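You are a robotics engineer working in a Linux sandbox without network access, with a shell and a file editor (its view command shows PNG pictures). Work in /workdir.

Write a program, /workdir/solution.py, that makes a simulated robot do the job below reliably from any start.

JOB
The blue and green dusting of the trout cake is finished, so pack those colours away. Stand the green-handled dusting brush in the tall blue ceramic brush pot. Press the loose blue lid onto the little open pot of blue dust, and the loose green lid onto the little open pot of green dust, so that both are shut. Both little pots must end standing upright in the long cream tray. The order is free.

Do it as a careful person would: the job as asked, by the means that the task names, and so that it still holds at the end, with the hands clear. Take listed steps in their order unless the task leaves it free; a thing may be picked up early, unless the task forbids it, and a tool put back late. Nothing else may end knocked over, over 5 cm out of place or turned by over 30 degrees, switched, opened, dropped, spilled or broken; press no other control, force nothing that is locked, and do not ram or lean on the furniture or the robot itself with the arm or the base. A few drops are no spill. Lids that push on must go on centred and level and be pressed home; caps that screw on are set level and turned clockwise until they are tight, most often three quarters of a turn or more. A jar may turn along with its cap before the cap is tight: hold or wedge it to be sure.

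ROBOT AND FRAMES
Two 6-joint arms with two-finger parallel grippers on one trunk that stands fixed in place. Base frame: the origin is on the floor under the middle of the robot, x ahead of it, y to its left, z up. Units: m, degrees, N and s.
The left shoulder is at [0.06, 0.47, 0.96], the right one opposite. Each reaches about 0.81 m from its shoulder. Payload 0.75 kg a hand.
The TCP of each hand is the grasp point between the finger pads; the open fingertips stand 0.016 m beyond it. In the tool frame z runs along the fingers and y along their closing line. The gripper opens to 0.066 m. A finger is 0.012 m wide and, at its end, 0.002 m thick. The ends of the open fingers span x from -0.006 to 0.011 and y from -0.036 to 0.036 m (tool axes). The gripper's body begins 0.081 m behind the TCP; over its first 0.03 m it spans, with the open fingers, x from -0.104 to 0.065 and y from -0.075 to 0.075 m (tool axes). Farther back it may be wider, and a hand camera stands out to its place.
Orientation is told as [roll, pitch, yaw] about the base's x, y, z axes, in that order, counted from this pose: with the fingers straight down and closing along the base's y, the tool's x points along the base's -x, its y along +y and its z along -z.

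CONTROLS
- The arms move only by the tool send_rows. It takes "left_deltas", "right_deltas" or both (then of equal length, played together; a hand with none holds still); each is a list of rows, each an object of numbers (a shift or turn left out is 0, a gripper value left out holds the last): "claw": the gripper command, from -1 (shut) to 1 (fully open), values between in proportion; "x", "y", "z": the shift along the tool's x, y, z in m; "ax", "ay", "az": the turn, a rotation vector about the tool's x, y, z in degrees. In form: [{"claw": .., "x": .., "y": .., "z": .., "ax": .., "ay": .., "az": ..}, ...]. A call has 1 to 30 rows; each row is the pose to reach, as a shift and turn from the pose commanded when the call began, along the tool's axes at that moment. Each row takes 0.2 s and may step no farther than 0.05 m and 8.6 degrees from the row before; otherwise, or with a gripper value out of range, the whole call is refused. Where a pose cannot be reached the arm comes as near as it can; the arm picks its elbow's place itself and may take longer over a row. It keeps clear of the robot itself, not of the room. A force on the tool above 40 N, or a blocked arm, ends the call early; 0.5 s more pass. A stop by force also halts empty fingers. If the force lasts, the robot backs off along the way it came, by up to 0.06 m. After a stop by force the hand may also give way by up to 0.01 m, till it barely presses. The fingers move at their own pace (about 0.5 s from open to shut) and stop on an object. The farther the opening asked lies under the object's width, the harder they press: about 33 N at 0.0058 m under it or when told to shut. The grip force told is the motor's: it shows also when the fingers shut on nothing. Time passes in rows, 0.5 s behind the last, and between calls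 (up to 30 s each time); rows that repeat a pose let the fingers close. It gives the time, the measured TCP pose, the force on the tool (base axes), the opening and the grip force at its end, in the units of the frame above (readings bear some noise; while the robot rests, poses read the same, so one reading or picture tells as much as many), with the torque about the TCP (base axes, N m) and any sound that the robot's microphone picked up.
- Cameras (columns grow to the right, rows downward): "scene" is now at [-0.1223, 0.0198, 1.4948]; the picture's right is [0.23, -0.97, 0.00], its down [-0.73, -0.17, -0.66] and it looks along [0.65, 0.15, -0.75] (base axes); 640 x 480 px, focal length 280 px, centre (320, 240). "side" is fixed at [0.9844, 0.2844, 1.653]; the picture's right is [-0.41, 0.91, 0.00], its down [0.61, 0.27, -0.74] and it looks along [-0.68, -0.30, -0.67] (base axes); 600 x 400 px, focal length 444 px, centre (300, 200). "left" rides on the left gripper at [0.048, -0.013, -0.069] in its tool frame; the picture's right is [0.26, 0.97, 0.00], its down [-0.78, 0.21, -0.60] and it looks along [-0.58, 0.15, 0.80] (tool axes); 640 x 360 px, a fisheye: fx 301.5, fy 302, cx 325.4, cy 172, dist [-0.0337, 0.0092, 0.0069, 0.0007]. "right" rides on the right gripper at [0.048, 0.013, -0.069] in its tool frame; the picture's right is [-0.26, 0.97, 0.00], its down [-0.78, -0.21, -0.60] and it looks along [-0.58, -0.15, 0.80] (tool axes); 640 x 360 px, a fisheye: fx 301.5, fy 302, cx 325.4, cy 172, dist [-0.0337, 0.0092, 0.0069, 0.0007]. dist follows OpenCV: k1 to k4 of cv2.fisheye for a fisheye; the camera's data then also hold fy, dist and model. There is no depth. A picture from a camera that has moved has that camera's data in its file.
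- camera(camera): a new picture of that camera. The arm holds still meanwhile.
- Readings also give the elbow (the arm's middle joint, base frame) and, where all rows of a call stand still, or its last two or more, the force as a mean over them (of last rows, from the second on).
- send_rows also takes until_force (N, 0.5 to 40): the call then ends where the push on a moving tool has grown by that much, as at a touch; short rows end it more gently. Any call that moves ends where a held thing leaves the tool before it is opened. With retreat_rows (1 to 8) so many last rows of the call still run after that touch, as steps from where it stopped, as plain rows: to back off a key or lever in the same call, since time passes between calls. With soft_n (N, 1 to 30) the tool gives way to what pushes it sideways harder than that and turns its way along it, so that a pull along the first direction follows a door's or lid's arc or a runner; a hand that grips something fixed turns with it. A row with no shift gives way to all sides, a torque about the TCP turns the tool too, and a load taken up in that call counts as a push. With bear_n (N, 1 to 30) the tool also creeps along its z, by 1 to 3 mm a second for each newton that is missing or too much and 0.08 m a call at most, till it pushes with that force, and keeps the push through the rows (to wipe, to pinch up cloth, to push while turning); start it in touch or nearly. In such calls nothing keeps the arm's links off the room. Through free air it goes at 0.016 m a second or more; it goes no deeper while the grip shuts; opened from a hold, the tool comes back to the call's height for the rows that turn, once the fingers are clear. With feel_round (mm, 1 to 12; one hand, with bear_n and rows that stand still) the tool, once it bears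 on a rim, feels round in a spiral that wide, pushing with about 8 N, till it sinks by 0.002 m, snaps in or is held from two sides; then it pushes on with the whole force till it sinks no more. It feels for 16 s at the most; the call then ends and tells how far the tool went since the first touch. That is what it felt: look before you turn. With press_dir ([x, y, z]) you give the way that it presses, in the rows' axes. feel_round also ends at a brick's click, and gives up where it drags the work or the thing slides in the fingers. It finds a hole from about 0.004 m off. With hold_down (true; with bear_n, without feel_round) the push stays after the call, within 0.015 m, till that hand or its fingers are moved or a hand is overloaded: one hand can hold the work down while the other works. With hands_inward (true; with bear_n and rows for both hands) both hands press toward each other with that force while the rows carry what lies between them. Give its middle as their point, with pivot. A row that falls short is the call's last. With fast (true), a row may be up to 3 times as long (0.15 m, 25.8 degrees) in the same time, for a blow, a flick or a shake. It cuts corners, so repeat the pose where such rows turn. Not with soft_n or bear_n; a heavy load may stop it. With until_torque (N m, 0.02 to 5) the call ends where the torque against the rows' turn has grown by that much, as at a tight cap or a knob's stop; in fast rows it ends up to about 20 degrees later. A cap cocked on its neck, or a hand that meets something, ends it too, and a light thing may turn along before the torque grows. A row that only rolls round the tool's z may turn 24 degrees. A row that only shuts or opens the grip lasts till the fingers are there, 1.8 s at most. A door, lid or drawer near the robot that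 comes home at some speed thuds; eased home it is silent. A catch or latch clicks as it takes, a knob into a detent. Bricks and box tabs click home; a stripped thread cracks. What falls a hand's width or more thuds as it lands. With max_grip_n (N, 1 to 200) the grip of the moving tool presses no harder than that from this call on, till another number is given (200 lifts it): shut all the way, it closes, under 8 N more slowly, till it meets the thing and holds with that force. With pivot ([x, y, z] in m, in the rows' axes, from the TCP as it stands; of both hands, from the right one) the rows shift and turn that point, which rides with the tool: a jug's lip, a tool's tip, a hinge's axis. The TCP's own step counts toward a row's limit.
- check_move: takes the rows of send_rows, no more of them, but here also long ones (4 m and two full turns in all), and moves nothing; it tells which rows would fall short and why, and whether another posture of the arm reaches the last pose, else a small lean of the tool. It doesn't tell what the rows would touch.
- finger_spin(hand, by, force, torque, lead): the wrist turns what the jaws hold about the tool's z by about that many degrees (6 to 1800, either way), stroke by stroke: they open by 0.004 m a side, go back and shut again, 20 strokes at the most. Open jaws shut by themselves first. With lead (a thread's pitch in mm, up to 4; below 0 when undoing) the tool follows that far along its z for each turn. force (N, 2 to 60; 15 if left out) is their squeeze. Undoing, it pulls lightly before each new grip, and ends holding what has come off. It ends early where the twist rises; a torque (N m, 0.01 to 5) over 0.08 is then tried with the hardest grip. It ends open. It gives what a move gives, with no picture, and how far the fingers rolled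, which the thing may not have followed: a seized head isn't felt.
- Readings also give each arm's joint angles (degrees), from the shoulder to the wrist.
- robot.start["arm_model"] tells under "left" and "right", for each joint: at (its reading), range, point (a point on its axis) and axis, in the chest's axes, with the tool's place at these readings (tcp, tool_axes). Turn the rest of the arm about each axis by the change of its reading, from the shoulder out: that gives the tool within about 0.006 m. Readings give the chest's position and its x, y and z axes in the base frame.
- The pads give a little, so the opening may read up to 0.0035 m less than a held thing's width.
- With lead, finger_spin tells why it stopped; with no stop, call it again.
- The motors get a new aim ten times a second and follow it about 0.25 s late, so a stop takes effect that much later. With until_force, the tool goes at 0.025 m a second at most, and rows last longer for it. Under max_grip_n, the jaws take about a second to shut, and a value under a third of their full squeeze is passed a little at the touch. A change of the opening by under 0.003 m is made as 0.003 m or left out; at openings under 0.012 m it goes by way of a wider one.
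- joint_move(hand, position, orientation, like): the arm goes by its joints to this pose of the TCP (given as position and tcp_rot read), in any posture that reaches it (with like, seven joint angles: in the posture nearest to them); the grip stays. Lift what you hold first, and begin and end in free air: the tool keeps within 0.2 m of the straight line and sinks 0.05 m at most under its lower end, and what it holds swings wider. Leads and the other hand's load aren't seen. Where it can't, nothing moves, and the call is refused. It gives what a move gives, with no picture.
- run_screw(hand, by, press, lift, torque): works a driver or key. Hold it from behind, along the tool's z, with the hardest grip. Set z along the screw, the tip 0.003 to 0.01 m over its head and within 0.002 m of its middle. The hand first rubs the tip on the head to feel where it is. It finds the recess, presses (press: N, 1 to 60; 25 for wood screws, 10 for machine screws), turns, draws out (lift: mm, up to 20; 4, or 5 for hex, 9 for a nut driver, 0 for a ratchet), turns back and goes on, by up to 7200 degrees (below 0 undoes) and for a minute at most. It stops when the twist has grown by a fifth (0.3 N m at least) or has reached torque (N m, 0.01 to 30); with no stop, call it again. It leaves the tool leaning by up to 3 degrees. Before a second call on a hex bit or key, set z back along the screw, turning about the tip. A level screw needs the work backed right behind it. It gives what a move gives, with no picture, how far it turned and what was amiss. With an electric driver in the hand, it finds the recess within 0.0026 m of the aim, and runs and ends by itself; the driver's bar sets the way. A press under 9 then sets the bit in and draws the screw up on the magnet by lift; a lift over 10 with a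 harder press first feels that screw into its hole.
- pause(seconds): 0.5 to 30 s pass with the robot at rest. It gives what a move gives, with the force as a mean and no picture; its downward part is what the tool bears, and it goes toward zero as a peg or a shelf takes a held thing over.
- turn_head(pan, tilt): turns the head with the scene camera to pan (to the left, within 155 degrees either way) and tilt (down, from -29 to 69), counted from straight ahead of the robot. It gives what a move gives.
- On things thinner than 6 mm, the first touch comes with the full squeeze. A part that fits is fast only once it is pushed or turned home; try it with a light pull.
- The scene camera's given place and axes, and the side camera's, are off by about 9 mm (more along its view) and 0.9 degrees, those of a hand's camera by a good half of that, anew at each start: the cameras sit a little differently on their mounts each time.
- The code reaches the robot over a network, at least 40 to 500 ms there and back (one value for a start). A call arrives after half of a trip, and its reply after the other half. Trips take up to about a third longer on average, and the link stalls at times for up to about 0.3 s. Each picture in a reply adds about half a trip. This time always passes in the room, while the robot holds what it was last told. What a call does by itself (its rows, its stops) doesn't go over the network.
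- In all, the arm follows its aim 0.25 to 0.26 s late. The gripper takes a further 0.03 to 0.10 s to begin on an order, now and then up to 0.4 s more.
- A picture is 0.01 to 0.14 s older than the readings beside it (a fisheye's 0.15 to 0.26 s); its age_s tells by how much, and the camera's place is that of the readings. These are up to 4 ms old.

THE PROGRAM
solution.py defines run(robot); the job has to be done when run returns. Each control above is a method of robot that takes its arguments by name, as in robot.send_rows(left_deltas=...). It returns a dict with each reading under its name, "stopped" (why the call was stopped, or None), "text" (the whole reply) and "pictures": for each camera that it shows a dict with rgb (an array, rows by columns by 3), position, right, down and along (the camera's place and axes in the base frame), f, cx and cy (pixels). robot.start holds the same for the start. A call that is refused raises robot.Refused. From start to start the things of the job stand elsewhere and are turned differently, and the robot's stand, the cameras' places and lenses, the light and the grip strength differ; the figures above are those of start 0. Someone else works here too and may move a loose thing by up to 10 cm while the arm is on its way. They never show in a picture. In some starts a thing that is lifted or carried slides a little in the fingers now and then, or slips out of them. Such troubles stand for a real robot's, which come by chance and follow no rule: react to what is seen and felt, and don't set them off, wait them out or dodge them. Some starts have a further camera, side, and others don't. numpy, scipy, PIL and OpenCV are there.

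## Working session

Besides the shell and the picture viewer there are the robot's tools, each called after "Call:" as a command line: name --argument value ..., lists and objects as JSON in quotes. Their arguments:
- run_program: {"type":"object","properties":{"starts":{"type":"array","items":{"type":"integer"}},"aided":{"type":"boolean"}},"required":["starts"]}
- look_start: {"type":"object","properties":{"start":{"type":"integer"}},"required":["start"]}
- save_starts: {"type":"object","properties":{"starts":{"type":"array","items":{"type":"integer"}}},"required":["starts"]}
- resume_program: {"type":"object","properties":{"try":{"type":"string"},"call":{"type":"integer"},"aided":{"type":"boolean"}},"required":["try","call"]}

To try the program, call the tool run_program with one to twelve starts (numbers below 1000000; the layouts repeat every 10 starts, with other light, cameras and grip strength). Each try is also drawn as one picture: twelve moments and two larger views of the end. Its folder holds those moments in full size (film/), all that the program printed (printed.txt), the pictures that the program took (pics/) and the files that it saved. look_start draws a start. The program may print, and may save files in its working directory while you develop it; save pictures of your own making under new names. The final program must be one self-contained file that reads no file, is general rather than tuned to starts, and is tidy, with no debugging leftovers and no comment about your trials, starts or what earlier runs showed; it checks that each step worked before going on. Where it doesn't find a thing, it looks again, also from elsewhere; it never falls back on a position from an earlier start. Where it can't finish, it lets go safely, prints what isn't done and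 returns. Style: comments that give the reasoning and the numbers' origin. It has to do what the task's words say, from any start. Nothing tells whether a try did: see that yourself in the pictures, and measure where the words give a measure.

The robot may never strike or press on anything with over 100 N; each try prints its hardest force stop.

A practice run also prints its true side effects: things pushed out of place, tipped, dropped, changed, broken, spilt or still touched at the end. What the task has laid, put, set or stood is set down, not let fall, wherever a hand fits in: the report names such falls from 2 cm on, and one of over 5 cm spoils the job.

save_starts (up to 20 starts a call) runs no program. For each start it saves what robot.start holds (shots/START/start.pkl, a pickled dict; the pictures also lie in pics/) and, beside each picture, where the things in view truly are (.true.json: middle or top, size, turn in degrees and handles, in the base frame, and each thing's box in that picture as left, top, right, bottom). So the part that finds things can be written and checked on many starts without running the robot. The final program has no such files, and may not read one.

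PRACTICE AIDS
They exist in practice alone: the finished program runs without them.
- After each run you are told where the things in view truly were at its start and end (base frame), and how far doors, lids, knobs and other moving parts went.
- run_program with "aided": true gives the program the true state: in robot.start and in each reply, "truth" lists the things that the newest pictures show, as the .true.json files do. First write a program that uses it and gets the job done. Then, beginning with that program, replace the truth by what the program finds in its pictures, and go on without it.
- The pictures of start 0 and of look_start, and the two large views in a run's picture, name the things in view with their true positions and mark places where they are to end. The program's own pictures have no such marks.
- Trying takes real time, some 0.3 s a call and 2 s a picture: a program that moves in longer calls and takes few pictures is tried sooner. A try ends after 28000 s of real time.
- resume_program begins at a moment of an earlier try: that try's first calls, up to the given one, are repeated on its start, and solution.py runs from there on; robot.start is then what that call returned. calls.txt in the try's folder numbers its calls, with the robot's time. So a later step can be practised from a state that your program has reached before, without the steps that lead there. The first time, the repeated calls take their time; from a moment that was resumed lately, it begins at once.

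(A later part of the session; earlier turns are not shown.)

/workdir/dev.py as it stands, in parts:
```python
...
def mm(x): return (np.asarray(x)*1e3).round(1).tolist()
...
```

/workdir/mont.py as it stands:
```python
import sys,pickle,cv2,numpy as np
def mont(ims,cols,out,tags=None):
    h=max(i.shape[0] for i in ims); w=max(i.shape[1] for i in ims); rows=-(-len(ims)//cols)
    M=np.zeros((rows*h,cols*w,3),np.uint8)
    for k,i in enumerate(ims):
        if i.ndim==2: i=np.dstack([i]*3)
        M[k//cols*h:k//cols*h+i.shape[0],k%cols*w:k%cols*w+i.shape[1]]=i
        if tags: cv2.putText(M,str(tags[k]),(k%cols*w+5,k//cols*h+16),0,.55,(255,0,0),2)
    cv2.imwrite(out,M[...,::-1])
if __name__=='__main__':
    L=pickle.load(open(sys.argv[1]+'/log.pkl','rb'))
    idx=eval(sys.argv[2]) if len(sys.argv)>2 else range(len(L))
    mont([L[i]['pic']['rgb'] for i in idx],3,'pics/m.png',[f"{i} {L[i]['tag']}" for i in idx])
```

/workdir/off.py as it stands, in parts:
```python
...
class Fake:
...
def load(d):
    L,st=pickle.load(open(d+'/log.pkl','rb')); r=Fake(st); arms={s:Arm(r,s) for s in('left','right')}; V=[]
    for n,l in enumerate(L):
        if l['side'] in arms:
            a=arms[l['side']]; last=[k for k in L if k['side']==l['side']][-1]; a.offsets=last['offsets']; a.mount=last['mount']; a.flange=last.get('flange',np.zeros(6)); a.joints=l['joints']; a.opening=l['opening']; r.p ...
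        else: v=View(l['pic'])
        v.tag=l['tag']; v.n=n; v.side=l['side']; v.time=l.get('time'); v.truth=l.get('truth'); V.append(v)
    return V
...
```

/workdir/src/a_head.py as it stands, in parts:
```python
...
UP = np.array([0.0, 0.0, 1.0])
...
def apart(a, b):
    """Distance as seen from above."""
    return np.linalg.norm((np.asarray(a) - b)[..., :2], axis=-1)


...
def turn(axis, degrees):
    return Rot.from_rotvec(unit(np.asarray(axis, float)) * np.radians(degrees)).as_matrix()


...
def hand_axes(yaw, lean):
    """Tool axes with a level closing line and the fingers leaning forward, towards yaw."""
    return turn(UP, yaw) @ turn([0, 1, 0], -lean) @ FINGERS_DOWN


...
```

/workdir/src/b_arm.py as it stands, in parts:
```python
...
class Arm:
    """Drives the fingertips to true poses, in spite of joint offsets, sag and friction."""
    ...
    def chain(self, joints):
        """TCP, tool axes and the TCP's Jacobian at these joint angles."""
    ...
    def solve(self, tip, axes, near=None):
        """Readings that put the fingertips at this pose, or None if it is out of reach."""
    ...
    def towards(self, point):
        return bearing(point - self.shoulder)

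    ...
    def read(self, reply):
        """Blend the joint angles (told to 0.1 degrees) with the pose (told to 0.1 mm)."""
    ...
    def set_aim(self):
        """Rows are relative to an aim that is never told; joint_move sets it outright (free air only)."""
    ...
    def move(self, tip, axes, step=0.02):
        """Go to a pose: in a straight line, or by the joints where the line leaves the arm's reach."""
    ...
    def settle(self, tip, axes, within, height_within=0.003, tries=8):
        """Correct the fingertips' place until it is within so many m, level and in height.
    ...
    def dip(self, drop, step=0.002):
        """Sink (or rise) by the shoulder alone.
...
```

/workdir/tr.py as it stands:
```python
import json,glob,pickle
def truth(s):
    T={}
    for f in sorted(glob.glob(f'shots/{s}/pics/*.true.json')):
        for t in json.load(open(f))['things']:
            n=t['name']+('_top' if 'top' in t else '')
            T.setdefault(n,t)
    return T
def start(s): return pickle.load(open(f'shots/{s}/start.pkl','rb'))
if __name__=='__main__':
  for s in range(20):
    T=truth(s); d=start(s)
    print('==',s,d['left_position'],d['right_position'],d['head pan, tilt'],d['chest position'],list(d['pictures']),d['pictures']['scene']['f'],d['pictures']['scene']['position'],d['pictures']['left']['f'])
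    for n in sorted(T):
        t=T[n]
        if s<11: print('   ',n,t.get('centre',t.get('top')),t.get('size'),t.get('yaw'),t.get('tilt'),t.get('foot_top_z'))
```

Call:
run_program --starts '[0]' --aided true

```text
start 0: the program ran to its end; ended at 165 s after 140 calls; force stops 0; side effects: pot green/cap is still touched; picture: runs/010_start0/film.png
truly, at the start (base frame, m): dusting brush middle [0.377, 0.164, 0.906], turned 2.0 degrees; brush pot middle [0.38, 0.027, 0.952], turned 89.0 degrees; blue dust pot middle [0.619, 0.192, 0.962], turned 56.0 degrees; pot tray top [0.512, 0.162, 0.902], turned -84.0 degrees; green dust pot middle [0.582, 0.278, 0.962], turned 30.0 degrees; pink dust pot middle [0.401, -0.248, 0.914], turned 109.0 degrees; green pot lid middle [0.531, 0.311, 0.95], turned 89.0 degrees; pot tray middle [0.512, 0.162, 0.906], turned -84.0 degrees; work sheet middle [0.481, -0.224, 0.9], its own corners [[0.638, -0.415, 0.9], [0.614, -0.015, 0.9], [0.324, -0.033, 0.899], [0.348, -0.432, 0.9]], 100% lying open; trout cake middle [0.618, 0.427, 0.987], turned 114.0 degrees; wooden turntable middle [0.583, 0.45, 0.926], turned to -0.0 degrees (shut 0.0, open 360.0); mixing dish middle [0.536, -0.209, 0.907], turned 89.0 degrees; blue pot lid middle [0.641, 0.24, 0.95], turned 89.0 degrees; cake board middle [0.63, 0.429, 0.941], turned 114.0 degrees
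truly, at the end (base frame, m): dusting brush middle [0.377, 0.164, 0.906], turned 2.0 degrees; brush pot middle [0.38, 0.027, 0.952], turned 89.0 degrees; blue dust pot middle [0.624, 0.192, 0.962], turned 58.0 degrees; pot tray top [0.512, 0.162, 0.902], turned -84.0 degrees; green dust pot middle [0.585, 0.278, 0.962], turned 40.0 degrees; green pot lid middle [0.586, 0.278, 0.988], turned 44.0 degrees; blue pot lid middle [0.645, 0.241, 0.95], turned 91.0 degrees; cake board middle [0.63, 0.43, 0.941], turned 116.0 degrees; pot tray middle [0.512, 0.162, 0.906], turned -84.0 degrees; wooden turntable middle [0.583, 0.45, 0.926], turned to 1.2 degrees (shut 0.0, open 360.0); trout cake middle [0.619, 0.428, 0.987], turned 116.0 degrees; pink dust pot middle [0.401, -0.248, 0.914], turned 109.0 degrees; flat brush middle [0.463, -0.074, 0.903], turned -85.0 degrees; work sheet middle [0.481, -0.224, 0.9], its own corners [[0.638, -0.415, 0.9], [0.614, -0.015, 0.9], [0.324, -0.033, 0.899], [0.348, -0.432, 0.9]], 100% lying open; mixing dish middle [0.536, -0.209, 0.907], turned 89.0 degrees; pink pot lid middle [0.447, -0.123, 0.902], turned 89.0 degrees
truly, parts that move: wooden turntable turns from 0 (shut) to 360 (open) degrees: -0 at the start, -0.5 to 2.7 on the way, 1.2 at the end
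, 0.5, -0.4, 0.2, 0.4, 0.1] F [-18.0, 8.0, 2.0] w 0.0322 32.6
     lid [0.58, 0.277, 0.978] 1 pot [0.583, 0.278, 0.961] 1 board 0 0.4
over fit [1.4, 1.0, 0.0] 0.8666666666666667
== off [0, 2] got [1.5, 2.6, 27.7]
on t 86.0 [2.0, 2.2, 27.7] D [0.0, 0.5, -0.2, -0.0, 0.4, 0.0] F [-19.0, 8.0, 1.0] w 0.032 32.8
     lid [0.585, 0.28, 0.978] 1 pot [0.584, 0.278, 0.962] 1 board 0 0.9
over fit [-0.8, 0.1, 0.0] 0.9666666666666667
== off [2, 0] got [4.2, -0.0, 25.0]
on t 102.4 [4.1, -0.9, 25.0] D [0.1, 0.4, -0.5, 0.2, 0.6, -0.1] F [-7.0, 4.0, 7.0] w 0.032 33.1
     lid [0.586, 0.277, 0.975] 1 pot [0.586, 0.278, 0.961] 0 board 0 1.3
over fit [1.9, -0.2, 0.0] 0.9666666666666667
== off [-2, 0] got [0.2, 0.0, 25.8]
on t 118.2 [0.2, -0.0, 25.8] D [0.1, 0.1, -0.9, 0.1, 0.5, -0.1] F [-0.0, 1.0, 4.0] w 0.032 32.7
     lid [0.584, 0.277, 0.976] 1 pot [0.584, 0.278, 0.961] 0 board 0 0.8
over fit [-1.3, -0.3, 0.0] 0.9666666666666667
== off [1, 0] got [2.4, 0.8, 25.5]
on t 128.4 [2.5, 0.3, 25.5] D [0.1, 0.1, -0.2, 0.1, 0.1, -0.1] F [-22.0, 10.0, -2.0] w 0.032 32.8
     lid [0.585, 0.278, 0.976] 1 pot [0.585, 0.278, 0.961] 1 board 0 1.0
over fit [1.8, 0.9, -0.0] 0.9
== off [-1, 0] got [0.9, 0.9, 25.4]
on t 136.6 [1.1, 0.6, 25.4] D [-0.1, 0.1, -0.6, 0.0, 0.4, -0.2] F [-19.0, 8.0, -3.0] w 0.0322 33.0
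     lid [0.586, 0.279, 0.976] 1 pot [0.586, 0.279, 0.961] 0 board 0 1.3
over fit [0.7, 0.1, 0.0] 0.9333333333333333
== off [0, 0] got [1.7, 0.4, 27.8]
on t 147.1 [1.8, 0.0, 27.8] D [0.1, 0.4, -1.4, 0.1, 0.8, 0.1] F [6.0, -2.0, 8.0] w 0.032 32.8
     lid [0.587, 0.278, 0.978] 1 pot [0.585, 0.279, 0.961] 0 board 0 1.2
press 0.01 t 149.2 [1.8, 0.2, 27.6] D [0.1, 0.8, -1.1, 0.0, 0.5, 0.1] F [1.0, -0.0, 9.0] w 0.032 32.8
     lid [0.587, 0.278, 0.978] 1 pot [0.585, 0.279, 0.962] 1 board 0 1.2
press 0.02 t 152.2 [4.1, -0.1, 26.4] D [0.1, 1.4, -0.3, 0.2, 0.4, 0.1] F [10.0, -4.0, 19.0] w 0.032 32.8
     lid [0.589, 0.278, 0.977] 7 pot [0.587, 0.279, 0.961] 1 board 0 1.8
press 0.03 t 156.2 [6.3, -0.4, 25.0] D [0.1, 2.6, -0.0, 0.2, 0.7, 0.1] F [14.0, -5.0, 29.0] w 0.0322 32.3
     lid [0.591, 0.278, 0.977] 11 pot [0.588, 0.278, 0.961] 0 board 0 2.2
press 0.045 t 161.6 [7.8, -0.6, 24.7] D [0.1, 4.1, 0.6, 0.3, 0.5, 0.1] F [3.0, 0.0, 33.0] w 0.032 32.7
     lid [0.593, 0.277, 0.976] 11 pot [0.59, 0.278, 0.961] 0 board 0 2.7
pull t 164.9 [1.0, -0.7, 36.3] D [-0.0, -3.0, -0.5, 0.0, -0.1, 0.0] F [4.0, -1.0, -7.0] w 0.032 32.8
     lid [0.586, 0.278, 0.988] 11 pot [0.585, 0.278, 0.962] 0 board 0 1.2
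```

```bash
cd /workdir && head -n -12 $(ls -d runs/* | tail -1)/printed.txt
```

```text
top 0.8983753240619468 off [ 0.   -0.26  0.34  5.64 -0.91  2.11] mount [-1.82  0.76 -8.92 -0.21  0.08 -0.62]
green lid [528.5, 290.2, 946.2] 0.96
lean 12
hover fit [-0.5, -0.2, 0.2]
down t 41.2 [0.9, 0.3, 1.4] D [-0.1, 0.5, -0.3, -0.0, 0.3, 0.1] F [2.0, -1.0, 9.0] w 0.0437 0.0
     lid [0.532, 0.311, 0.95] 0 pot [0.583, 0.278, 0.962] 0 board 0 0.2
grip t 42.5 [0.2, -0.9, 1.4] D [-0.2, 0.3, -0.1, -0.0, -0.0, -0.1] F [-9.0, 4.0, 5.0] w 0.0322 32.4
     lid [0.531, 0.309, 0.95] 0 pot [0.581, 0.278, 0.961] 0 board 0 -0.5
held [1.1, -0.1, 1.2] 0.5166666666666667
lift t 45.7 [0.5, 0.5, 20.1] D [0.0, -2.6, -0.2, -0.2, -0.0, 0.2] F [12.0, -5.0, -3.0] w 0.032 32.8
     lid [0.531, 0.311, 0.968] 2 pot [0.581, 0.278, 0.962] 0 board 0 -0.2
held seen [1.6, 0.0, 1.1] [0.031 0.001 1.   ] 0.6229508196721312
   single [578.2, 254.9, 946.4]
   single [578.2, 256.0, 946.4]
green pot [577.8, 255.4, 946.9] 0.76
over fit [-0.1, -0.2, 0.0] 0.8333333333333334
== off [3, 0] got [3.2, 0.5, 27.1]
on t 66.2 [3.2, -0.2, 27.1] D [0.1, 0.5, 0.0, 0.1, -0.1, 0.1] F [-20.0, 10.0, 0.0] w 0.032 32.6
     lid [0.586, 0.277, 0.978] 4 pot [0.582, 0.278, 0.961] 0 board 0 -0.0
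over fit [-1.7, -0.7, 0.0] 0.9333333333333333
== off [-3, 0] got [-1.2, -0.5, 27.7]
on t 73.8 [-1.3, -0.3, 27.7] D [0.1, 0.5, -0.4, 0.2, 0.4, 0.1] F [-18.0, 8.0, 2.0] w 0.0322 32.6
     lid [0.58, 0.277, 0.978] 1 pot [0.583, 0.278, 0.961] 1 board 0 0.4
over fit [1.4, 1.0, 0.0] 0.8666666666666667
== off [0, 2] got [1.5, 2.6, 27.7]
on t 86.0 [2.0, 2.2, 27.7] D [0.0, 0.5, -0.2, -0.0, 0.4, 0.0] F [-19.0, 8.0, 1.0] w 0.032 32.8
     lid [0.585, 0.28, 0.978] 1 pot [0.584, 0.278, 0.962] 1 board 0 0.9
over fit [-0.8, 0.1, 0.0] 0.9666666666666667
== off [2, 0] got [4.2, -0.0, 25.0]
on t 102.4 [4.1, -0.9, 25.0] D [0.1, 0.4, -0.5, 0.2, 0.6, -0.1] F [-7.0, 4.0, 7.0] w 0.032 33.1
     lid [0.586, 0.277, 0.975] 1 pot [0.586, 0.278, 0.961] 0 board 0 1.3
over fit [1.9, -0.2, 0.0] 0.9666666666666667
== off [-2, 0] got [0.2, 0.0, 25.8]
on t 118.2 [0.2, -0.0, 25.8] D [0.1, 0.1, -0.9, 0.1, 0.5, -0.1] F [-0.0, 1.0, 4.0] w 0.032 32.7
     lid [0.584, 0.277, 0.976] 1 pot [0.584, 0.278, 0.961] 0 board 0 0.8
over fit [-1.3, -0.3, 0.0] 0.9666666666666667
== off [1, 0] got [2.4, 0.8, 25.5]
on t 128.4 [2.5, 0.3, 25.5] D [0.1, 0.1, -0.2, 0.1, 0.1, -0.1] F [-22.0, 10.0, -2.0] w 0.032 32.8
     lid [0.585, 0.278, 0.976] 1 pot [0.585, 0.278, 0.961] 1 board 0 1.0
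over fit [1.8, 0.9, -0.0] 0.9
== off [-1, 0] got [0.9, 0.9, 25.4]
on t 136.6 [1.1, 0.6, 25.4] D [-0.1, 0.1, -0.6, 0.0, 0.4, -0.2] F [-19.0, 8.0, -3.0] w 0.0322 33.0
     lid [0.586, 0.279, 0.976] 1 pot [0.586, 0.279, 0.961] 0 board 0 1.3
over fit [0.7, 0.1, 0.0] 0.9333333333333333
== off [0, 0] got [1.7, 0.4, 27.8]
```

```bash
cd /workdir && cat > t4.py <<'E'
from off import *
for s,side in((0,'left'),(2,'right'),(4,'left')):
    a=Arm(Fake(start(s)),side); M=pickle.load(open(f'runs/004_start{s}/moves.pkl','rb')); Ds=[];Ts=[];Ls=[]
    for m in M:
        o=m['o']; a.read(o); q=a.joints.copy(); tcp,ax,J=a.chain(q); qc=q.copy()
        for _ in range(20):
            p,R,Jc=a.chain(qc); qc+=np.linalg.solve(Jc,np.r_[m['cp']-p,Rot.from_matrix(m['cR']@R.T).as_rotvec()])
        Ds.append(np.degrees(qc-q)); Ts.append(-J.T@np.r_[a.force,o[side+'_moment']]); Ls.append([apart(tcp-.13*ax[:,2],a.shoulder),1])
    Ds,Ts,Ls=map(np.array,(Ds,Ts,Ls)); print(s)
    for j in range(6):
        A=np.c_[Ts[:,j],Ls]; c=np.linalg.lstsq(A,Ds[:,j],rcond=None)[0]; print('  ',j,'deg/Nm',c.round(3),'res',(A@c-Ds[:,j]).std().round(2),'tau range',np.percentile(Ts[:,j],[5,25,75,95]).round(2))
E
python3 t4.py
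```

```text
0
   0 deg/Nm [ 0.151 -1.392  0.584] res 0.15 tau range [-0.89 -0.33  0.21  0.49]
   1 deg/Nm [-0.303  2.74  -2.395] res 0.68 tau range [-2.83 -2.13  0.8   1.85]
   2 deg/Nm [ 0.09  -0.527 -0.296] res 0.23 tau range [-5.57 -4.98  4.48  5.9 ]
   3 deg/Nm [-0.179  2.137 -0.799] res 0.19 tau range [-0.26 -0.08  0.11  0.4 ]
   4 deg/Nm [-0.056  0.002 -0.008] res 0.29 tau range [-4.23 -3.24  2.96  4.49]
   5 deg/Nm [ 2.999 -1.221  0.512] res 0.18 tau range [-0.06 -0.03  0.03  0.06]
2
   0 deg/Nm [ 0.194 -1.794  0.629] res 0.25 tau range [-0.51 -0.27  0.31  0.63]
   1 deg/Nm [-0.155 -0.518 -0.718] res 0.71 tau range [-2.67 -1.66  0.66  1.79]
   2 deg/Nm [ 0.103  0.174 -0.334] res 0.33 tau range [-5.6  -4.76  4.36  5.08]
   3 deg/Nm [-0.153  1.474 -0.529] res 0.27 tau range [-0.44 -0.16  0.12  0.3 ]
   4 deg/Nm [-0.063  0.099 -0.199] res 0.32 tau range [-3.86 -2.42  2.38  3.78]
   5 deg/Nm [ 1.111 -2.807  0.987] res 0.34 tau range [-0.04 -0.02  0.03  0.08]
4
   0 deg/Nm [ 0.264 -0.418  0.207] res 0.16 tau range [-0.7  -0.42  0.28  0.54]
   1 deg/Nm [-0.183  3.187 -2.058] res 0.64 tau range [-2.71 -1.82  0.79  1.62]
   2 deg/Nm [ 0.096 -0.594 -0.176] res 0.24 tau range [-5.79 -5.01  4.47  5.16]
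   3 deg/Nm [-0.584 -1.431  0.526] res 0.19 tau range [-0.23 -0.15  0.13  0.4 ]
   4 deg/Nm [-0.034  1.253 -0.524] res 0.29 tau range [-3.91 -2.93  2.44  3.29]
   5 deg/Nm [ 4.129  1.011 -0.371] res 0.26 tau range [-0.06 -0.03  0.02  0.06]
```

```bash
cd /workdir && cat > t4.py <<'E'
from off import *
for s,side in((0,'left'),(2,'right'),(4,'left')):
    a=Arm(Fake(start(s)),side); M=pickle.load(open(f'runs/004_start{s}/moves.pkl','rb')); X=[]
    for m in M:
        o=m['o']; a.read(o); q=a.joints.copy(); tcp,ax,J=a.chain(q); qc=q.copy()
        for _ in range(20):
            p,R,Jc=a.chain(qc); qc+=np.linalg.solve(Jc,np.r_[m['cp']-p,Rot.from_matrix(m['cR']@R.T).as_rotvec()])
        X.append((J,qc-q,a.force,tcp,ax))
    for w in (1e-4,.01,.03,.05,.1,.2):
      A=[];b=[]
      for J,D,F,tcp,ax in X:
        P=-np.linalg.pinv(J.T*[1,1,1,w,w,w])[:3]; g=J[2]+np.cross(J[3:].T,-.13*ax[:,2])[:,2]
        A.append(np.c_[P*D,(P*g)[:,[1,2,4]]]); b.append(F)
      A,b=np.concatenate(A),np.concatenate(b); c=np.linalg.lstsq(A,b,rcond=None)[0]; print(s,w,c.round(1),(A@c-b).std().round(2))
E
python3 t4.py
```

```text
0 0.0001 [ 27.1 167.5 126.3  19.9 -23.1  52.9  -3.8  -0.8  47. ] 3.31
0 0.01 [ 27.1 167.5 126.3  19.9 -23.1  52.9  -3.8  -0.8  47. ] 3.31
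0 0.03 [ 27.1 167.5 126.3  19.9 -23.1  52.9  -3.8  -0.8  47. ] 3.31
0 0.05 [ 27.1 167.5 126.3  19.9 -23.1  52.9  -3.8  -0.8  47. ] 3.31
0 0.1 [ 27.1 167.5 126.3  19.9 -23.1  52.9  -3.8  -0.8  47. ] 3.31
0 0.2 [ 27.1 167.5 126.3  19.9 -23.1  52.9  -3.8  -0.8  47. ] 3.31
2 0.0001 [ 33.1 172.6 135.7 104.8   5.  -39.2  -6.2  -1.1   8.9] 4.07
2 0.01 [ 33.1 172.6 135.7 104.8   5.  -39.2  -6.2  -1.1   8.9] 4.07
2 0.03 [ 33.1 172.6 135.7 104.8   5.  -39.2  -6.2  -1.1   8.9] 4.07
2 0.05 [ 33.1 172.6 135.7 104.8   5.  -39.2  -6.2  -1.1   8.9] 4.07
2 0.1 [ 33.1 172.6 135.7 104.8   5.  -39.2  -6.2  -1.1   8.9] 4.07
2 0.2 [ 33.1 172.6 135.7 104.8   5.  -39.2  -6.2  -1.1   8.9] 4.07
4 0.0001 [  72.2  133.1  176.8    5.4 -156.1   11.6   -2.8   -2.3   37.1] 3.85
4 0.01 [  72.2  133.1  176.8    5.4 -156.1   11.6   -2.8   -2.3   37.1] 3.85
4 0.03 [  72.2  133.1  176.8    5.4 -156.1   11.6   -2.8   -2.3   37.1] 3.85
4 0.05 [  72.2  133.1  176.8    5.4 -156.1   11.6   -2.8   -2.3   37.1] 3.85
4 0.1 [  72.2  133.1  176.8    5.4 -156.1   11.6   -2.8   -2.3   37.1] 3.85
4 0.2 [  72.2  133.1  176.8    5.4 -156.1   11.6   -2.8   -2.3   37.1] 3.85
```

```bash
cd /workdir && cat > e7.py <<'E'
def run(robot):
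    a=Arm(robot,'left'); a.set_aim(); p=np.array([.60,.17,1.05]); y=a.towards(p)+10; R=hand_axes(y,30); B=turn(UP,y-10)
    snd=a.send
    def send(*k,**o):
        snd(*k,**o); print('   ',mm((a.tip-p)@B),'q',np.degrees(a.joints-q0).round(2).tolist(),'aim',np.degrees(a.aim-q0).round(2).tolist(),(a.force@B).round(0).tolist())
    q0=a.solve(p,R); a.send=send
    for k in range(3):
        print('up'); a.move(p+B@[-.02,.02*(-1)**k,.02],R)
        print('settle'); a.settle(p,R,.0004)
        print('dip'); a.dip(.006); a.dip(.006); a.dip(-.012)
        print('settle'); a.settle(p,R,.0004)
E
./mk e7.py
```

```text
675 solution.py
```

Call:
run_program --starts '[0]' --aided true

```text
start 0: the program crashed; ended at 5 s after 2 calls; force stops 0; side effects: none; picture: runs/011_start0/film.png
truly, at the start (base frame, m): dusting brush middle [0.377, 0.164, 0.906], turned 2.0 degrees; brush pot middle [0.38, 0.027, 0.952], turned 89.0 degrees; blue dust pot middle [0.619, 0.192, 0.962], turned 56.0 degrees; pot tray top [0.512, 0.162, 0.902], turned -84.0 degrees; green dust pot middle [0.582, 0.278, 0.962], turned 30.0 degrees; pink dust pot middle [0.401, -0.248, 0.914], turned 109.0 degrees; green pot lid middle [0.531, 0.311, 0.95], turned 89.0 degrees; pot tray middle [0.512, 0.162, 0.906], turned -84.0 degrees; work sheet middle [0.481, -0.224, 0.9], its own corners [[0.638, -0.415, 0.9], [0.614, -0.015, 0.9], [0.324, -0.033, 0.899], [0.348, -0.432, 0.9]], 100% lying open; trout cake middle [0.618, 0.427, 0.987], turned 114.0 degrees; wooden turntable middle [0.583, 0.45, 0.926], turned to -0.0 degrees (shut 0.0, open 360.0); mixing dish middle [0.536, -0.209, 0.907], turned 89.0 degrees; blue pot lid middle [0.641, 0.24, 0.95], turned 89.0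 degrees; cake board middle [0.63, 0.429, 0.941], turned 114.0 degrees
truly, at the end (base frame, m): dusting brush middle [0.377, 0.164, 0.906], turned 2.0 degrees; brush pot middle [0.38, 0.027, 0.952], turned 89.0 degrees; blue dust pot middle [0.619, 0.192, 0.962], turned 56.0 degrees; pot tray top [0.512, 0.162, 0.902], turned -84.0 degrees; green dust pot middle [0.582, 0.278, 0.962], turned 30.0 degrees; blue pot lid middle [0.641, 0.24, 0.95], turned 89.0 degrees; green pot lid middle [0.531, 0.311, 0.95], turned 89.0 degrees; pot tray middle [0.512, 0.162, 0.906], turned -84.0 degrees; cake board middle [0.63, 0.429, 0.941], turned 114.0 degrees; trout cake middle [0.618, 0.427, 0.987], turned 114.0 degrees; wooden turntable middle [0.583, 0.45, 0.926], turned to -0.0 degrees (shut 0.0, open 360.0); flat brush middle [0.463, -0.074, 0.903], turned -85.0 degrees; pink dust pot middle [0.401, -0.248, 0.914], turned 109.0 degrees; pink pot lid middle [0.447, -0.123, 0.902], turned 89.0 degrees; work sheet middle [0.481, -0.224, 0.9], its own corners [[0.638, -0.415, 0.9], [0.614, -0.015, 0.9], [0.324, -0.033, 0.899], [0.348, -0.432, 0.9]], 100% lying open; mixing dish middle [0.536, -0.209, 0.907], turned 89.0 degrees
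truly, parts that move: wooden turntable turns from 0 (shut) to 360 (open) degrees: -0 at the start, -0 to -0 on the way, -0 at the end
up
Traceback (most recent call last):
  File "solution.py", line 674, in run
    try: _run(robot)
         ~~~~^^^^^^^
  File "solution.py", line 646, in run
    print('up'); a.move(p+B@[-.02,.02*(-1)**k,.02],R)
                 ~~~~~~^^^^^^^^^^^^^^^^^^^^^^^^^^^^^^
  File "solution.py", line 323, in move
    self.follow(path)
    ~~~~~~~~~~~^^^^^^
  File "solution.py", line 293, in follow
    self.send(aims)
    ~~~~~~~~~^^^^^^
  File "solution.py", line 643, in send
    snd(*k,**o); print('   ',mm((a.tip-p)@B),'q',np.degrees(a.joints-q0).round(2).tolist(),'aim',np.degrees(a.aim-q0).round(2).tolist(),(a.force@B).round(0).tolist())
                                                            ~~~~~~~~^~~
TypeError: unsupported operand type(s) for -: 'float' and 'NoneType'
```

```bash
cd /workdir && head -n 48 $(ls -d runs/* | tail -1)/printed.txt
```

```text
up
Traceback (most recent call last):
  File "solution.py", line 674, in run
    try: _run(robot)
         ~~~~^^^^^^^
  File "solution.py", line 646, in run
    print('up'); a.move(p+B@[-.02,.02*(-1)**k,.02],R)
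                 ~~~~~~^^^^^^^^^^^^^^^^^^^^^^^^^^^^^^
  File "solution.py", line 323, in move
    self.follow(path)
    ~~~~~~~~~~~^^^^^^
  File "solution.py", line 293, in follow
    self.send(aims)
    ~~~~~~~~~^^^^^^
  File "solution.py", line 643, in send
    snd(*k,**o); print('   ',mm((a.tip-p)@B),'q',np.degrees(a.joints-q0).round(2).tolist(),'aim',np.degrees(a.aim-q0).round(2).tolist(),(a.force@B).round(0).tolist())
                                                            ~~~~~~~~^~~
TypeError: unsupported operand type(s) for -: 'float' and 'NoneType'
```

```bash
cd /workdir && sed -i 's/\[.60,.17,1.05\]/[.57,.13,1.05]/' e7.py && ./mk e7.py && python3 -c "
from off import *
a=Arm(Fake(start(0)),'left'); p=np.array([.57,.13,1.05]); print(np.degrees(a.solve(p,hand_axes(a.towards(p)+10,30))))"
```

```text
675 solution.py
[35.6591 34.9034 41.9001 -6.1909 73.8756 12.1028]
```

Call:
run_program --starts '[0]' --aided true

```text
start 0: the program ran to its end; ended at 45 s after 32 calls; force stops 0; side effects: none; picture: runs/012_start0/film.png
truly, at the start (base frame, m): dusting brush middle [0.377, 0.164, 0.906], turned 2.0 degrees; brush pot middle [0.38, 0.027, 0.952], turned 89.0 degrees; blue dust pot middle [0.619, 0.192, 0.962], turned 56.0 degrees; pot tray top [0.512, 0.162, 0.902], turned -84.0 degrees; green dust pot middle [0.582, 0.278, 0.962], turned 30.0 degrees; pink dust pot middle [0.401, -0.248, 0.914], turned 109.0 degrees; green pot lid middle [0.531, 0.311, 0.95], turned 89.0 degrees; pot tray middle [0.512, 0.162, 0.906], turned -84.0 degrees; work sheet middle [0.481, -0.224, 0.9], its own corners [[0.638, -0.415, 0.9], [0.614, -0.015, 0.9], [0.324, -0.033, 0.899], [0.348, -0.432, 0.9]], 100% lying open; trout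 cake middle [0.618, 0.427, 0.987], turned 114.0 degrees; wooden turntable middle [0.583, 0.45, 0.926], turned to -0.0 degrees (shut 0.0, open 360.0); mixing dish middle [0.536, -0.209, 0.907], turned 89.0 degrees; blue pot lid middle [0.641, 0.24, 0.95], turned 89.0 degrees; cake board middle [0.63, 0.429, 0.941], turned 114.0 degrees
truly, at the end (base frame, m): dusting brush middle [0.377, 0.164, 0.906], turned 2.0 degrees; brush pot middle [0.38, 0.027, 0.952], turned 89.0 degrees; blue dust pot middle [0.619, 0.192, 0.962], turned 56.0 degrees; pot tray top [0.512, 0.162, 0.902], turned -84.0 degrees; green dust pot middle [0.582, 0.278, 0.962], turned 30.0 degrees; blue pot lid middle [0.641, 0.24, 0.95], turned 89.0 degrees; pot tray middle [0.512, 0.162, 0.906], turned -84.0 degrees; green pot lid middle [0.531, 0.311, 0.95], turned 89.0 degrees; flat brush middle [0.463, -0.074, 0.903], turned -85.0 degrees; cake board middle [0.63, 0.429, 0.941], turned 114.0 degrees; pink pot lid middle [0.447, -0.123, 0.902], turned 89.0 degrees; wooden turntable middle [0.583, 0.45, 0.926], turned to -0.0 degrees (shut 0.0, open 360.0); trout cake middle [0.618, 0.427, 0.987], turned 114.0 degrees; pink dust pot middle [0.401, -0.248, 0.914], turned 109.0 degrees; mixing dish middle [0.536, -0.209, 0.907], turned 89.0 degrees; work sheet middle [0.481, -0.224, 0.9], its own corners [[0.638, -0.415, 0.9], [0.614, -0.015, 0.9], [0.324, -0.033, 0.899], [0.348, -0.432, 0.9]], 100% lying open
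truly, parts that move: wooden turntable turns from 0 (shut) to 360 (open) degrees: -0 at the start, -0 to -0 on the way, -0 at the end
0.09, 0.05, -0.17] aim [0.09, -3.29, -0.7, 0.05, -0.43, -0.22] [4.0, 0.0, -6.0]
    [-0.1, 0.4, 1.4] q [-0.01, -0.17, 0.1, -0.08, -0.11, -0.19] aim [0.09, -0.36, 0.05, 0.05, -0.43, -0.22] [4.0, 0.0, 8.0]
dip
    [0.8, -0.5, -6.9] q [0.02, 0.13, 1.03, 0.07, -0.86, -0.09] aim [0.09, 0.08, 0.05, 0.05, -0.43, -0.22] [-17.0, 0.0, -6.0]
    [1.1, -0.7, -11.1] q [0.03, 0.62, 0.79, 0.09, -0.57, -0.12] aim [0.09, 0.37, 0.05, 0.05, -0.43, -0.22] [-11.0, 2.0, -2.0]
    [-1.5, -0.5, 8.3] q [0.05, -1.12, 0.68, -0.02, -0.55, -0.1] aim [0.09, -3.58, 0.05, 0.05, -0.43, -0.22] [32.0, -1.0, 10.0]
settle
    [-0.0, 0.1, 0.2] q [-0.0, -0.3, 0.57, -0.03, -0.5, 0.19] aim [-0.09, -0.31, -0.58, 0.05, -0.14, 0.15] [-17.0, -1.0, -6.0]
up
    [-20.5, 20.2, 23.0] q [-2.21, -5.41, 4.9, 0.99, 0.06, -2.09] aim [-2.35, -8.15, 5.06, 1.19, 0.02, -2.44] [27.0, -1.0, 8.0]
settle
    [0.5, -0.4, -1.4] q [0.07, 0.2, -0.1, -0.11, 0.02, 0.09] aim [0.13, -0.21, -0.77, -0.04, 0.02, 0.15] [-28.0, 2.0, -12.0]
    [-1.7, 0.4, 0.0] q [-0.03, -0.49, 0.82, -0.01, -0.25, 0.09] aim [-0.08, -2.97, 0.06, -0.04, 0.02, 0.15] [32.0, -2.0, 10.0]
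    [-1.3, 0.5, -1.0] q [-0.04, -0.12, 0.3, -0.03, 0.13, 0.08] aim [0.11, -0.42, -0.45, -0.04, 0.02, 0.15] [-27.0, 1.0, -11.0]
    [-0.8, -0.3, -1.2] q [0.07, 0.07, 0.01, -0.11, 0.25, 0.18] aim [0.12, -0.21, -0.89, -0.04, 0.02, 0.15] [-14.0, 0.0, -3.0]
    [1.3, -0.2, -0.4] q [0.06, 0.49, -0.79, -0.13, 0.34, 0.11] aim [0.12, -0.14, -1.08, -0.04, 0.02, 0.15] [-27.0, 2.0, -12.0]
    [-0.7, -0.5, -0.6] q [0.09, -0.28, 0.6, -0.14, -0.29, 0.17] aim [0.12, -2.62, -0.3, -0.04, 0.02, 0.15] [31.0, -1.0, 10.0]
    [-1.0, -0.5, -1.1] q [0.09, -0.23, 0.58, -0.13, -0.17, 0.16] aim [-0.07, -0.45, -0.28, -0.04, 0.02, 0.15] [-22.0, -1.0, -8.0]
    [-0.5, -0.2, -2.1] q [0.05, 0.08, 0.16, -0.09, 0.08, 0.09] aim [-0.08, -0.35, -0.51, -0.04, 0.02, 0.15] [-28.0, 1.0, -12.0]
    [0.1, 0.4, -2.0] q [0.03, 0.09, 0.18, -0.21, -0.1, 0.14] aim [-0.08, -2.6, -0.79, -0.04, 0.02, 0.15] [-0.0, -0.0, -8.0]
dip
    [1.6, -0.1, -5.9] q [0.0, 0.78, -0.4, 0.01, 0.13, 0.1] aim [-0.08, 0.33, -0.79, -0.04, 0.02, 0.15] [-7.0, -0.0, -1.0]
    [2.5, -0.3, -12.2] q [0.01, 0.88, 0.6, 0.0, -0.76, 0.12] aim [-0.08, 1.02, -0.79, -0.04, 0.02, 0.15] [-8.0, 0.0, 1.0]
    [-0.4, 0.5, 4.8] q [-0.05, -0.55, 0.22, 0.0, -0.29, 0.09] aim [-0.08, -2.9, -0.79, -0.04, 0.02, 0.15] [28.0, -2.0, 8.0]
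settle
    [0.3, 0.2, 1.9] q [-0.03, -0.19, 0.07, 0.02, -0.22, -0.03] aim [0.1, -0.32, -0.76, -0.04, -0.01, -0.22] [-8.0, 1.0, 1.0]
```

```bash
cd /workdir && head -n -10 $(ls -d runs/* | tail -1)/printed.txt | tr -d ',' | head -50
```

```text
up
    [-19.3 19.2 19.4] q [-2.2 -4.79 4.38 1.25 0.4 -2.21] aim [-2.34 -5.42 4.09 1.33 -0.39 -2.48] [-24.0 -1.0 -9.0]
settle
    [-0.1 -0.0 0.4] q [0.09 -0.12 0.19 -0.25 -0.16 -0.02] aim [0.17 -0.38 -0.71 -0.18 -0.5 0.2] [-19.0 1.0 -5.0]
dip
    [2.8 -0.7 -1.5] q [0.11 0.18 0.17 -0.2 -0.87 -0.0] aim [0.17 0.1 -0.71 -0.18 -0.5 0.2] [6.0 -0.0 8.0]
    [3.0 -0.6 -3.6] q [0.08 0.36 0.19 -0.13 -0.86 -0.01] aim [0.17 0.4 -0.71 -0.18 -0.5 0.2] [5.0 0.0 8.0]
    [0.5 -0.6 13.7] q [0.12 -1.0 -0.3 -0.21 -0.48 0.0] aim [0.17 -3.61 -0.71 -0.18 -0.5 0.2] [27.0 -1.0 10.0]
settle
    [-2.6 0.1 -6.3] q [-0.07 0.08 0.69 0.21 0.35 0.2] aim [-0.1 -0.34 0.04 0.15 0.22 0.2] [-27.0 1.0 -10.0]
    [-0.3 0.1 -0.8] q [-0.08 0.21 -0.32 0.2 0.39 0.2] aim [-0.1 -0.18 -1.16 0.15 0.22 0.2] [-26.0 1.0 -10.0]
up
    [-19.9 -19.8 20.5] q [2.43 -4.39 3.49 -1.32 1.41 2.5] aim [2.54 -7.48 4.05 -1.3 0.88 2.56] [13.0 -0.0 -0.0]
settle
    [0.1 0.4 0.4] q [-0.07 0.01 -0.09 0.09 0.04 -0.2] aim [-0.13 -0.38 -0.8 0.05 -0.43 -0.22] [-25.0 0.0 -9.0]
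    [1.0 0.3 -2.9] q [-0.07 0.07 0.47 0.1 -0.58 -0.21] aim [0.1 -0.38 0.02 0.05 -0.43 -0.22] [-19.0 1.0 -7.0]
    [-1.2 0.2 -3.6] q [-0.0 -0.04 0.6 -0.04 -0.05 -0.21] aim [0.09 -3.29 0.73 0.05 -0.43 -0.22] [5.0 1.0 -6.0]
    [0.4 0.0 6.4] q [0.03 -0.29 -0.48 -0.09 0.05 -0.17] aim [0.09 -3.29 -0.7 0.05 -0.43 -0.22] [4.0 0.0 -6.0]
    [-0.1 0.4 1.4] q [-0.01 -0.17 0.1 -0.08 -0.11 -0.19] aim [0.09 -0.36 0.05 0.05 -0.43 -0.22] [4.0 0.0 8.0]
dip
    [0.8 -0.5 -6.9] q [0.02 0.13 1.03 0.07 -0.86 -0.09] aim [0.09 0.08 0.05 0.05 -0.43 -0.22] [-17.0 0.0 -6.0]
    [1.1 -0.7 -11.1] q [0.03 0.62 0.79 0.09 -0.57 -0.12] aim [0.09 0.37 0.05 0.05 -0.43 -0.22] [-11.0 2.0 -2.0]
    [-1.5 -0.5 8.3] q [0.05 -1.12 0.68 -0.02 -0.55 -0.1] aim [0.09 -3.58 0.05 0.05 -0.43 -0.22] [32.0 -1.0 10.0]
settle
    [-0.0 0.1 0.2] q [-0.0 -0.3 0.57 -0.03 -0.5 0.19] aim [-0.09 -0.31 -0.58 0.05 -0.14 0.15] [-17.0 -1.0 -6.0]
up
    [-20.5 20.2 23.0] q [-2.21 -5.41 4.9 0.99 0.06 -2.09] aim [-2.35 -8.15 5.06 1.19 0.02 -2.44] [27.0 -1.0 8.0]
settle
    [0.5 -0.4 -1.4] q [0.07 0.2 -0.1 -0.11 0.02 0.09] aim [0.13 -0.21 -0.77 -0.04 0.02 0.15] [-28.0 2.0 -12.0]
    [-1.7 0.4 0.0] q [-0.03 -0.49 0.82 -0.01 -0.25 0.09] aim [-0.08 -2.97 0.06 -0.04 0.02 0.15] [32.0 -2.0 10.0]
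    [-1.3 0.5 -1.0] q [-0.04 -0.12 0.3 -0.03 0.13 0.08] aim [0.11 -0.42 -0.45 -0.04 0.02 0.15] [-27.0 1.0 -11.0]
    [-0.8 -0.3 -1.2] q [0.07 0.07 0.01 -0.11 0.25 0.18] aim [0.12 -0.21 -0.89 -0.04 0.02 0.15] [-14.0 0.0 -3.0]
    [1.3 -0.2 -0.4] q [0.06 0.49 -0.79 -0.13 0.34 0.11] aim [0.12 -0.14 -1.08 -0.04 0.02 0.15] [-27.0 2.0 -12.0]
```

```bash
cd /workdir && head -40 runs/006_start7/printed.txt | python3 -c "
import sys,numpy as np,collections
D=collections.defaultdict(list)
for l in sys.stdin: D[l.split()[0]].append(eval(l[l.index('['):l.index(']')+1]))
for k,v in D.items(): print(k,np.mean(v,0).round(1),np.std(v,0).round(2),np.array(v)[:,0])"
cat > e7.py <<'E'
def run(robot):
    a=Arm(robot,'left'); a.set_aim(); rng=np.random.default_rng(0)
    for p,lean in (([.57,.13,1.04],32),([.55,.2,1.04],22)):
      p=np.array(p); y=a.towards(p)+10; R=hand_axes(y,lean); B=turn(UP,y-10); a.move(p+UP*.06,hand_axes(y,lean+10))
      for name,h,dl,step in (('slow',.02,0,.003),('mid',.02,0,.006),('fast',.02,0,.011),('midlean',.02,5,.006),('short',.01,0,.004)):
        E=[]
        for k in range(9):
            t=p+rng.uniform(-.002,.002,3)
            a.move(t+UP*h,hand_axes(y,lean+dl)); a.move(t,R,step); E.append((a.tip-t)@B)
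        print(name,mm(np.mean(E,0)),mm(np.std(E,0)),mm(np.array(E)[:,0]))
E
./mk e7.py
```

```text
vert [-0. -0. -9.] [0.49 0.62 1.88] [-0.2 -0.6  0.6  0.7  0.2  0.6 -0.5 -0.2 -0.6 -0.3]
vertslow [  0.4  -0.  -11. ] [0.2  0.61 1.55] [0.4 0.5 0.3 0.4 0.2 0.9 0.6 0.4 0.2 0.4]
diag [ 0.2  1.2 -6.2] [0.54 0.55 1.97] [ 1.1  1.1  0.  -0.3 -0.3  0.6 -0.4  0.5  0.2 -0.2]
diagback [  2.9   1.3 -30.9] [0.29 0.27 0.42] [3.2 2.8 2.7 3.5 2.7 2.8 2.9 3.4 2.9 2.6]
674 solution.py
```

Call:
run_program --starts '[0]' --aided true

```text
start 0: the program ran to its end; ended at 285 s after 183 calls; force stops 0; side effects: none; picture: runs/013_start0/film.png
truly, at the start (base frame, m): dusting brush middle [0.377, 0.164, 0.906], turned 2.0 degrees; brush pot middle [0.38, 0.027, 0.952], turned 89.0 degrees; blue dust pot middle [0.619, 0.192, 0.962], turned 56.0 degrees; pot tray top [0.512, 0.162, 0.902], turned -84.0 degrees; green dust pot middle [0.582, 0.278, 0.962], turned 30.0 degrees; pink dust pot middle [0.401, -0.248, 0.914], turned 109.0 degrees; green pot lid middle [0.531, 0.311, 0.95], turned 89.0 degrees; pot tray middle [0.512, 0.162, 0.906], turned -84.0 degrees; work sheet middle [0.481, -0.224, 0.9], its own corners [[0.638, -0.415, 0.9], [0.614, -0.015, 0.9], [0.324, -0.033, 0.899], [0.348, -0.432, 0.9]], 100% lying open; trout cake middle [0.618, 0.427, 0.987], turned 114.0 degrees; wooden turntable middle [0.583, 0.45, 0.926], turned to -0.0 degrees (shut 0.0, open 360.0); mixing dish middle [0.536, -0.209, 0.907], turned 89.0 degrees; blue pot lid middle [0.641, 0.24, 0.95], turned 89.0 degrees; cake board middle [0.63, 0.429, 0.941], turned 114.0 degrees
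truly, at the end (base frame, m): dusting brush middle [0.377, 0.164, 0.906], turned 2.0 degrees; brush pot middle [0.38, 0.027, 0.952], turned 89.0 degrees; blue dust pot middle [0.619, 0.192, 0.962], turned 56.0 degrees; pot tray top [0.512, 0.162, 0.902], turned -84.0 degrees; green dust pot middle [0.582, 0.278, 0.962], turned 30.0 degrees; blue pot lid middle [0.641, 0.24, 0.95], turned 89.0 degrees; green pot lid middle [0.531, 0.311, 0.95], turned 89.0 degrees; pot tray middle [0.512, 0.162, 0.906], turned -84.0 degrees; cake board middle [0.63, 0.429, 0.941], turned 114.0 degrees; wooden turntable middle [0.583, 0.45, 0.926], turned to -0.0 degrees (shut 0.0, open 360.0); trout cake middle [0.618, 0.427, 0.987], turned 114.0 degrees; flat brush middle [0.463, -0.074, 0.903], turned -85.0 degrees; pink dust pot middle [0.401, -0.248, 0.914], turned 109.0 degrees; pink pot lid middle [0.447, -0.123, 0.902], turned 89.0 degrees; work sheet middle [0.481, -0.224, 0.9], its own corners [[0.638, -0.415, 0.9], [0.614, -0.015, 0.9], [0.324, -0.033, 0.899], [0.348, -0.432, 0.9]], 100% lying open; mixing dish middle [0.536, -0.209, 0.907], turned 89.0 degrees
truly, parts that move: wooden turntable turns from 0 (shut) to 360 (open) degrees: -0 at the start, -0 to -0 on the way, -0 at the end
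slow [0.2, -0.1, 0.2] [0.3, 0.7, 0.5] [0.7, 0.5, -0.1, 0.1, 0.3, 0.4, 0.2, 0.2, -0.3]
mid [-0.0, 0.1, -0.3] [0.4, 0.5, 0.6] [0.1, 0.0, 0.2, -0.8, 0.6, -0.3, 0.3, 0.1, -0.2]
fast [0.1, 0.3, 0.0] [0.4, 0.6, 0.5] [0.8, 0.3, -0.3, 0.2, -0.6, -0.1, -0.2, 0.7, 0.1]
midlean [-0.0, -0.2, 0.0] [0.4, 0.4, 0.7] [0.2, -0.2, 0.2, -1.1, 0.3, -0.3, -0.2, 0.2, 0.5]
short [0.1, 0.4, -0.6] [0.4, 0.5, 0.6] [-0.2, 0.8, 0.4, 0.2, 0.2, -0.3, -0.0, -0.2, -0.4]
slow [-0.1, 0.2, -0.0] [0.3, 0.8, 0.6] [-0.1, -0.3, -0.3, -0.7, -0.2, -0.0, 0.5, 0.3, 0.0]
mid [0.0, 0.5, -0.3] [0.3, 0.9, 0.7] [0.1, 0.1, -0.1, -0.2, -0.2, -0.3, 0.9, -0.2, 0.2]
fast [0.1, 0.2, 0.0] [0.3, 0.7, 0.4] [-0.0, 0.2, 0.1, 0.3, -0.6, 0.8, 0.2, 0.1, -0.1]
midlean [-0.0, 0.1, 0.1] [0.4, 0.2, 0.6] [-0.3, 0.7, -0.5, -0.0, -0.2, 0.3, 0.0, -0.6, 0.5]
short [0.1, -0.2, -0.1] [0.3, 0.4, 1.0] [0.4, -0.4, -0.1, 0.0, -0.1, -0.1, 0.3, 0.6, -0.1]
```

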